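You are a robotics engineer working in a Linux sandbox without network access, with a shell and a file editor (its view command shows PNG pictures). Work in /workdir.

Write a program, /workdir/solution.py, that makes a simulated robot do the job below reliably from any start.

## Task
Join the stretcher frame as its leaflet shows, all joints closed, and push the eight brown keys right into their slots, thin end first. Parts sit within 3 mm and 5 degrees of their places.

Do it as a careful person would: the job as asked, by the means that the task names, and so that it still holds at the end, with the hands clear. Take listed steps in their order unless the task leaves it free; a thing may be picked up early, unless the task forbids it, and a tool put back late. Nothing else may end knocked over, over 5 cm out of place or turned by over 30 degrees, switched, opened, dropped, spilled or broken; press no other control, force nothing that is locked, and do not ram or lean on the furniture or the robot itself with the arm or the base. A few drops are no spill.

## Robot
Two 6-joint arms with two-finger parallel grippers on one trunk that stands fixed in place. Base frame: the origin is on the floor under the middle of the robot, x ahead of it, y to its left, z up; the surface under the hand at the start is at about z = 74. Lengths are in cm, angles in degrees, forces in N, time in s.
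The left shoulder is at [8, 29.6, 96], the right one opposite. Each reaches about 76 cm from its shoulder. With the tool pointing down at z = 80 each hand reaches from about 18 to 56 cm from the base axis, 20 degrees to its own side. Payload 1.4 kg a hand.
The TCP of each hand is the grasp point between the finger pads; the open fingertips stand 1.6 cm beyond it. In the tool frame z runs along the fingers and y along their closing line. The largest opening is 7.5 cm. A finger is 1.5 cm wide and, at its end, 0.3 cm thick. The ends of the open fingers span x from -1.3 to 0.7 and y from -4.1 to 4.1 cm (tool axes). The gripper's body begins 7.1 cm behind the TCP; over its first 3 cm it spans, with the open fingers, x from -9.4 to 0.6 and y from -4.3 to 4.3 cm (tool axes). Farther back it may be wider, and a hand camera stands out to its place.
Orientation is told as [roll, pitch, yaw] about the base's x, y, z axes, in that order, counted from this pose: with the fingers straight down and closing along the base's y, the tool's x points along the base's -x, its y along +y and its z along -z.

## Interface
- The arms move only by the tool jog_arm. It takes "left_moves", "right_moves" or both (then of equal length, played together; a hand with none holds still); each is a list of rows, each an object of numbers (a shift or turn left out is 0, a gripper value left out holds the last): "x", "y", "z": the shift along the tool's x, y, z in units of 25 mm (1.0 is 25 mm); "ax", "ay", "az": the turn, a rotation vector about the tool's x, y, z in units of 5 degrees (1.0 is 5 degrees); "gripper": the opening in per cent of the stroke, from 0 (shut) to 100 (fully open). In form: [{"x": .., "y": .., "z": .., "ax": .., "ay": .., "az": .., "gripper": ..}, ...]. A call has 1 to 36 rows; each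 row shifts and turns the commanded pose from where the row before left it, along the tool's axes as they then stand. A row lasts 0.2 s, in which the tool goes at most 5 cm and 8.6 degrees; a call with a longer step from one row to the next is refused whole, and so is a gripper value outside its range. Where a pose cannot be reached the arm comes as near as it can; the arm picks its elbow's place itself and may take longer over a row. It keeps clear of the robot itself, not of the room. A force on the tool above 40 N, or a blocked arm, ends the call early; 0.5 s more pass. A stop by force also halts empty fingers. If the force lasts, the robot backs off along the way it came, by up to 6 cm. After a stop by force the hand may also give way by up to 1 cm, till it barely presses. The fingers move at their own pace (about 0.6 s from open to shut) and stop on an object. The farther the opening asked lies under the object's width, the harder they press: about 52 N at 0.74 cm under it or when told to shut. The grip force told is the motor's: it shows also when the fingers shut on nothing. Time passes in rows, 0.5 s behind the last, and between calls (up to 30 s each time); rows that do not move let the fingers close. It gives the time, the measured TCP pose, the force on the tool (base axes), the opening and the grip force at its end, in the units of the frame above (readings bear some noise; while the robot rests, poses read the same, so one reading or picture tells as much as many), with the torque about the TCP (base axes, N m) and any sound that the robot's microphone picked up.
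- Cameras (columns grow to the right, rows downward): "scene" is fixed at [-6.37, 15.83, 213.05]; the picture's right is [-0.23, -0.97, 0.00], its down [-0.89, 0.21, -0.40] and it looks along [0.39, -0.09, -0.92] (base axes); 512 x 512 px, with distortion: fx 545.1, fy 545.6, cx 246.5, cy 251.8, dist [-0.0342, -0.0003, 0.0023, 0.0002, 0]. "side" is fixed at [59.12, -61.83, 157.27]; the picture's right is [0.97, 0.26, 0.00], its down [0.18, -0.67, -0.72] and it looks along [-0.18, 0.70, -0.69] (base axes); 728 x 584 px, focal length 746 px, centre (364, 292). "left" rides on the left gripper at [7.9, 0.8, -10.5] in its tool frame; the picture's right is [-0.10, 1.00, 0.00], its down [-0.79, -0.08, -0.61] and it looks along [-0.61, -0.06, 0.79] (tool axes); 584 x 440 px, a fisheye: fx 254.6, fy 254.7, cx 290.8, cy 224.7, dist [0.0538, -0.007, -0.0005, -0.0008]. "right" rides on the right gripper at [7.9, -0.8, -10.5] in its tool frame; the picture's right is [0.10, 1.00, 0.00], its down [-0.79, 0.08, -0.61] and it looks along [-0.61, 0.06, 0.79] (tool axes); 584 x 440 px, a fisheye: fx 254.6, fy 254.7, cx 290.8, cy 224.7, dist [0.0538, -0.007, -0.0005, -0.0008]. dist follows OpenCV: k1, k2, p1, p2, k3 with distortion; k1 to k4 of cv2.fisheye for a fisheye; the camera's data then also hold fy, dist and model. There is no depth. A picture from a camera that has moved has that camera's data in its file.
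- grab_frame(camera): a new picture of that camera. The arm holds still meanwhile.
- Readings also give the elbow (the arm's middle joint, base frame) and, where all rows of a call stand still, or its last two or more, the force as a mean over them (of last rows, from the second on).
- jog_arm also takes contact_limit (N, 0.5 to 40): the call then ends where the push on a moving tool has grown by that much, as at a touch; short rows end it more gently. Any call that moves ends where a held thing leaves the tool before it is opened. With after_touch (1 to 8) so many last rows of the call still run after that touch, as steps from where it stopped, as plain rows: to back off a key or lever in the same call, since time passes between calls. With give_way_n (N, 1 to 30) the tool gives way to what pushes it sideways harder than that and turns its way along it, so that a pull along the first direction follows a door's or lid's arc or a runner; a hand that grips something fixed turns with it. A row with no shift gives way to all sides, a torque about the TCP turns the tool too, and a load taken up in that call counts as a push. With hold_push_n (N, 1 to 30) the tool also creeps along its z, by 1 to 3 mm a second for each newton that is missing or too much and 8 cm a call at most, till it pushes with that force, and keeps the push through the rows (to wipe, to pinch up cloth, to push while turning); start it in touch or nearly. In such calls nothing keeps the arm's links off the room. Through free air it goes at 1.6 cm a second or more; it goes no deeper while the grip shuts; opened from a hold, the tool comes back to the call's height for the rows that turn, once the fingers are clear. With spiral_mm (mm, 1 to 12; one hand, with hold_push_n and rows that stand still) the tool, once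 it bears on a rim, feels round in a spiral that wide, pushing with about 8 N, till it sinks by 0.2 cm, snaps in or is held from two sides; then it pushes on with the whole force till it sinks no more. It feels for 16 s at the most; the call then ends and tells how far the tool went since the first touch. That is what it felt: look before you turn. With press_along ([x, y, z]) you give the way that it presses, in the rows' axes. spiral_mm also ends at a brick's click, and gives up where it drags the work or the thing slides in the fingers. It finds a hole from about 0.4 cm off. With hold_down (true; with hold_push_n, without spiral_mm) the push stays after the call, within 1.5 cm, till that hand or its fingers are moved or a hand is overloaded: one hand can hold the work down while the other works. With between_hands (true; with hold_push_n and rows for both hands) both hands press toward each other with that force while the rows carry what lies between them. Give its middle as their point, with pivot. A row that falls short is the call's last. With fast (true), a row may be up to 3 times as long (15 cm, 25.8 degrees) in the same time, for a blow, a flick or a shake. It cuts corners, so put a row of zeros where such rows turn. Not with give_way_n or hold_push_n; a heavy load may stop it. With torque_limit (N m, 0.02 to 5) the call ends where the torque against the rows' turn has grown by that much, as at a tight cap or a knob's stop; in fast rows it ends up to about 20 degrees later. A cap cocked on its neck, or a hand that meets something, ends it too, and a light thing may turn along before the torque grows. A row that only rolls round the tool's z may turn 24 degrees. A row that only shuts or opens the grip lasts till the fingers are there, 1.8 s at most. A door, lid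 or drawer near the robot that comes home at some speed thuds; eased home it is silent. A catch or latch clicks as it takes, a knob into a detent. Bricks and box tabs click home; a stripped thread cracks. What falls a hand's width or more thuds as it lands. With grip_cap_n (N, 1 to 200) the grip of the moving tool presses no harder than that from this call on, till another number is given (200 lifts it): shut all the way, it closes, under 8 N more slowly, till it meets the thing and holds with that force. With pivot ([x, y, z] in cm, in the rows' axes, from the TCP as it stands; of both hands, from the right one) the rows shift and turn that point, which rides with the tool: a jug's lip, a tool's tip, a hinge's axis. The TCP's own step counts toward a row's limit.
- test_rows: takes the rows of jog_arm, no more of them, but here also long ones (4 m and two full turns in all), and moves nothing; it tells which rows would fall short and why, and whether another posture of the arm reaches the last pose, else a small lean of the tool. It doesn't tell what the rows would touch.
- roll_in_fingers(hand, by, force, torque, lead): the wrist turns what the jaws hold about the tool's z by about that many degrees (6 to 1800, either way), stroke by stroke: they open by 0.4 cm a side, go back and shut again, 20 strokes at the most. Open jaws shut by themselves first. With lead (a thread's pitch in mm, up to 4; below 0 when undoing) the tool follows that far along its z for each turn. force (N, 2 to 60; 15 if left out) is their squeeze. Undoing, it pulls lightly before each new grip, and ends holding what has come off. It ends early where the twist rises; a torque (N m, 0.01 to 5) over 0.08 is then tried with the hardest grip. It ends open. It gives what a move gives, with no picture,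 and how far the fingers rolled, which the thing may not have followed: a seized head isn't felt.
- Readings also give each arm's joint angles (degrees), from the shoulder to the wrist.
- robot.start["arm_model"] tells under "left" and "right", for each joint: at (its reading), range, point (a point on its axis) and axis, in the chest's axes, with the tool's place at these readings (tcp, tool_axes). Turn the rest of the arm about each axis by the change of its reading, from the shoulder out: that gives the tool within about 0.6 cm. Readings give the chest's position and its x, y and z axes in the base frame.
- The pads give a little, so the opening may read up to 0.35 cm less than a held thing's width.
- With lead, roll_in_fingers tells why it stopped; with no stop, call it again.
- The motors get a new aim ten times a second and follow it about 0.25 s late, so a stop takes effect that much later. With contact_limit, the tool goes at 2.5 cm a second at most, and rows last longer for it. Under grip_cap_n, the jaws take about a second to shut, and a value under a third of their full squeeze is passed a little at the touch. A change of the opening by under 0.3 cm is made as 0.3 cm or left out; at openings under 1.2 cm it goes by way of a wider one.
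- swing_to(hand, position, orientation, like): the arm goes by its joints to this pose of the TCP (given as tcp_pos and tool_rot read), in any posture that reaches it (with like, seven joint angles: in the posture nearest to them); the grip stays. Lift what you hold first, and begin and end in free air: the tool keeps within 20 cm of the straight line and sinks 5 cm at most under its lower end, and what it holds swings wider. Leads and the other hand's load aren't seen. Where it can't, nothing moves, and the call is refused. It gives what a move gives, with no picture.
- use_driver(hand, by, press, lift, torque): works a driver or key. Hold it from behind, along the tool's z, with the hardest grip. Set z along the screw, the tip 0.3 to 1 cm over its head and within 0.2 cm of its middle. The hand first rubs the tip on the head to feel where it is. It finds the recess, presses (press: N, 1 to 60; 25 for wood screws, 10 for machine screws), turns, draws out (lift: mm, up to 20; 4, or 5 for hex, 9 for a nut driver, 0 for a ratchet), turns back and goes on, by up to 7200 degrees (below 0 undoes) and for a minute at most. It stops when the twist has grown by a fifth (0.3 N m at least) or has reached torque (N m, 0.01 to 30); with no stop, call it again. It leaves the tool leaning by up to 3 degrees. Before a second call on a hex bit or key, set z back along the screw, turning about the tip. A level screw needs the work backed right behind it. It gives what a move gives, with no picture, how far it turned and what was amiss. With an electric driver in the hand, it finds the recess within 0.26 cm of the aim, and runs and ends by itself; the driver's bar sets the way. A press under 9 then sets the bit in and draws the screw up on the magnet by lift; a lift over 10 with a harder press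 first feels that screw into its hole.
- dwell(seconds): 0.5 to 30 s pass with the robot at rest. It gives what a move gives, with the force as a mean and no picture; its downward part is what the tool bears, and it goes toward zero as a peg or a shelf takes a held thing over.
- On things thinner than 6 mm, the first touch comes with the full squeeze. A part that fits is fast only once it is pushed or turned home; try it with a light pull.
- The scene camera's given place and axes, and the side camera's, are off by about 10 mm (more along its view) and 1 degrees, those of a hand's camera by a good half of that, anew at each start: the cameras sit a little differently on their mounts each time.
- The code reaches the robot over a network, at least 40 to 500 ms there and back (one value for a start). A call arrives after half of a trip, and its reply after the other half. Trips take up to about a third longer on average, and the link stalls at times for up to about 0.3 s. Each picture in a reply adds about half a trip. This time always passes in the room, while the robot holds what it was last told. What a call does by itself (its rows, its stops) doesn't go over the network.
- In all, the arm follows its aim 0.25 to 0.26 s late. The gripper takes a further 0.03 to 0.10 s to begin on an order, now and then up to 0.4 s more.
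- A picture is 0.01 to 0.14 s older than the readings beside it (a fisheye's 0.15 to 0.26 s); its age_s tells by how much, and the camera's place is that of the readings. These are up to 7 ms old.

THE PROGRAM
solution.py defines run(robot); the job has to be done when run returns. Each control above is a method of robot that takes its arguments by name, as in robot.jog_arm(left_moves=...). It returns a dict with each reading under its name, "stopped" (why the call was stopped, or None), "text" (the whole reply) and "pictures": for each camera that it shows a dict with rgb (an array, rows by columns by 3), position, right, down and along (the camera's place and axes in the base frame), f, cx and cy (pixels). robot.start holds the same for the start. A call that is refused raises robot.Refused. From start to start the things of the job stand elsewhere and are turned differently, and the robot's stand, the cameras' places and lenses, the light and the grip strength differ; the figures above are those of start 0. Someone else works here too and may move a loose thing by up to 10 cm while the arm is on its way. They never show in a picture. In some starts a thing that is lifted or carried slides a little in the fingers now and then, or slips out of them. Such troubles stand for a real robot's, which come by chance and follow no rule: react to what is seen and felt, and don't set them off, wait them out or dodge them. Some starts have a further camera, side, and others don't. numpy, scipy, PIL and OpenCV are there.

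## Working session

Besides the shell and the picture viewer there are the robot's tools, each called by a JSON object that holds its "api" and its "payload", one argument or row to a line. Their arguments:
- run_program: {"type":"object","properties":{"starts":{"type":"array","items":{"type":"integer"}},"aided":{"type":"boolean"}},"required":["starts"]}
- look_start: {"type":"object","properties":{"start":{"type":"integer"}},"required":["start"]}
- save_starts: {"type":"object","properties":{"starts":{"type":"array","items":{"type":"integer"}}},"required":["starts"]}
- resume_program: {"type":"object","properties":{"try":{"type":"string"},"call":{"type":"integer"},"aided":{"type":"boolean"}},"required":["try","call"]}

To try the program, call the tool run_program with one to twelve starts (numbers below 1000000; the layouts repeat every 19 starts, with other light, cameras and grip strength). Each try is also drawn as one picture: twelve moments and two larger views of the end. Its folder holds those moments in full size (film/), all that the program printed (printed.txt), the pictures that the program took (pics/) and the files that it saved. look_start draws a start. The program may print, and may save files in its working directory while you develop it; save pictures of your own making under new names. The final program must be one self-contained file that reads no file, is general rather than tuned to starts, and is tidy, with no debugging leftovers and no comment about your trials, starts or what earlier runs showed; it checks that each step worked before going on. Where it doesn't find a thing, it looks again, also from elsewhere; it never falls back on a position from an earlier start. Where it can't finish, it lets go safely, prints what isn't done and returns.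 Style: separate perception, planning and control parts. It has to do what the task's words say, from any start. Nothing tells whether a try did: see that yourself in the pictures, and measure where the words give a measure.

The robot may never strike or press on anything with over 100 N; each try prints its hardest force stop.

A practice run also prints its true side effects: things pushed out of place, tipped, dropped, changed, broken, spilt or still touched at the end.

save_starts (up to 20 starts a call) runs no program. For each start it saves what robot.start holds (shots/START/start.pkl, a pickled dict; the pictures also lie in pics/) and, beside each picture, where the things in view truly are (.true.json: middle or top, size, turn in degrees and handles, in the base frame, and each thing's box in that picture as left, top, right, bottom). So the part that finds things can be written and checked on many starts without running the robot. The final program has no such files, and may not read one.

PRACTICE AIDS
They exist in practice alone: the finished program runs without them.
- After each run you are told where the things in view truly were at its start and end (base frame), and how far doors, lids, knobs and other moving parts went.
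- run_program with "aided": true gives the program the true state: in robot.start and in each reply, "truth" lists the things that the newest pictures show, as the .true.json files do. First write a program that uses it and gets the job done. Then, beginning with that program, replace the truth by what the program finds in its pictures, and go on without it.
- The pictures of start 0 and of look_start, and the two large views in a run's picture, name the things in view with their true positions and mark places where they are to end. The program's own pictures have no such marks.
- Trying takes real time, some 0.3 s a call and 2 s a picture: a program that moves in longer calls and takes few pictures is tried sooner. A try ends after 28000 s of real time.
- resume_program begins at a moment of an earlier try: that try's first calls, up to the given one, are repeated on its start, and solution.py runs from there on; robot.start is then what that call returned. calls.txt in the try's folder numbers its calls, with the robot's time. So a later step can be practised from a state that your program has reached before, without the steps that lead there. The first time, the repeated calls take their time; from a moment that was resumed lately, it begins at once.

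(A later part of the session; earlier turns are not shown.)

View /workdir/pics/m.png

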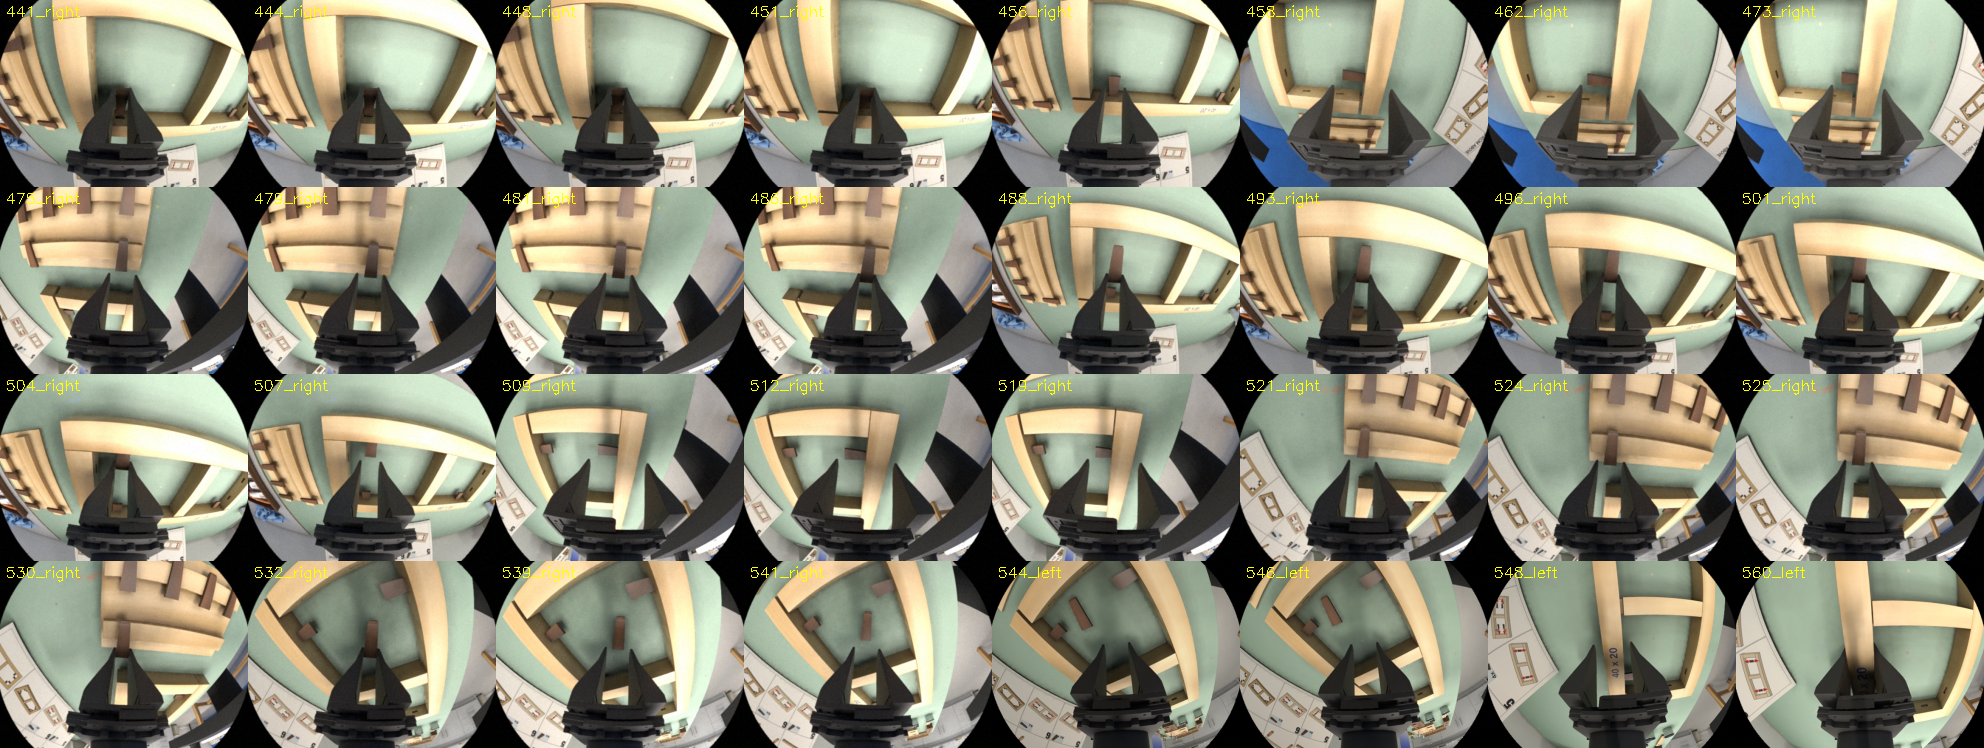

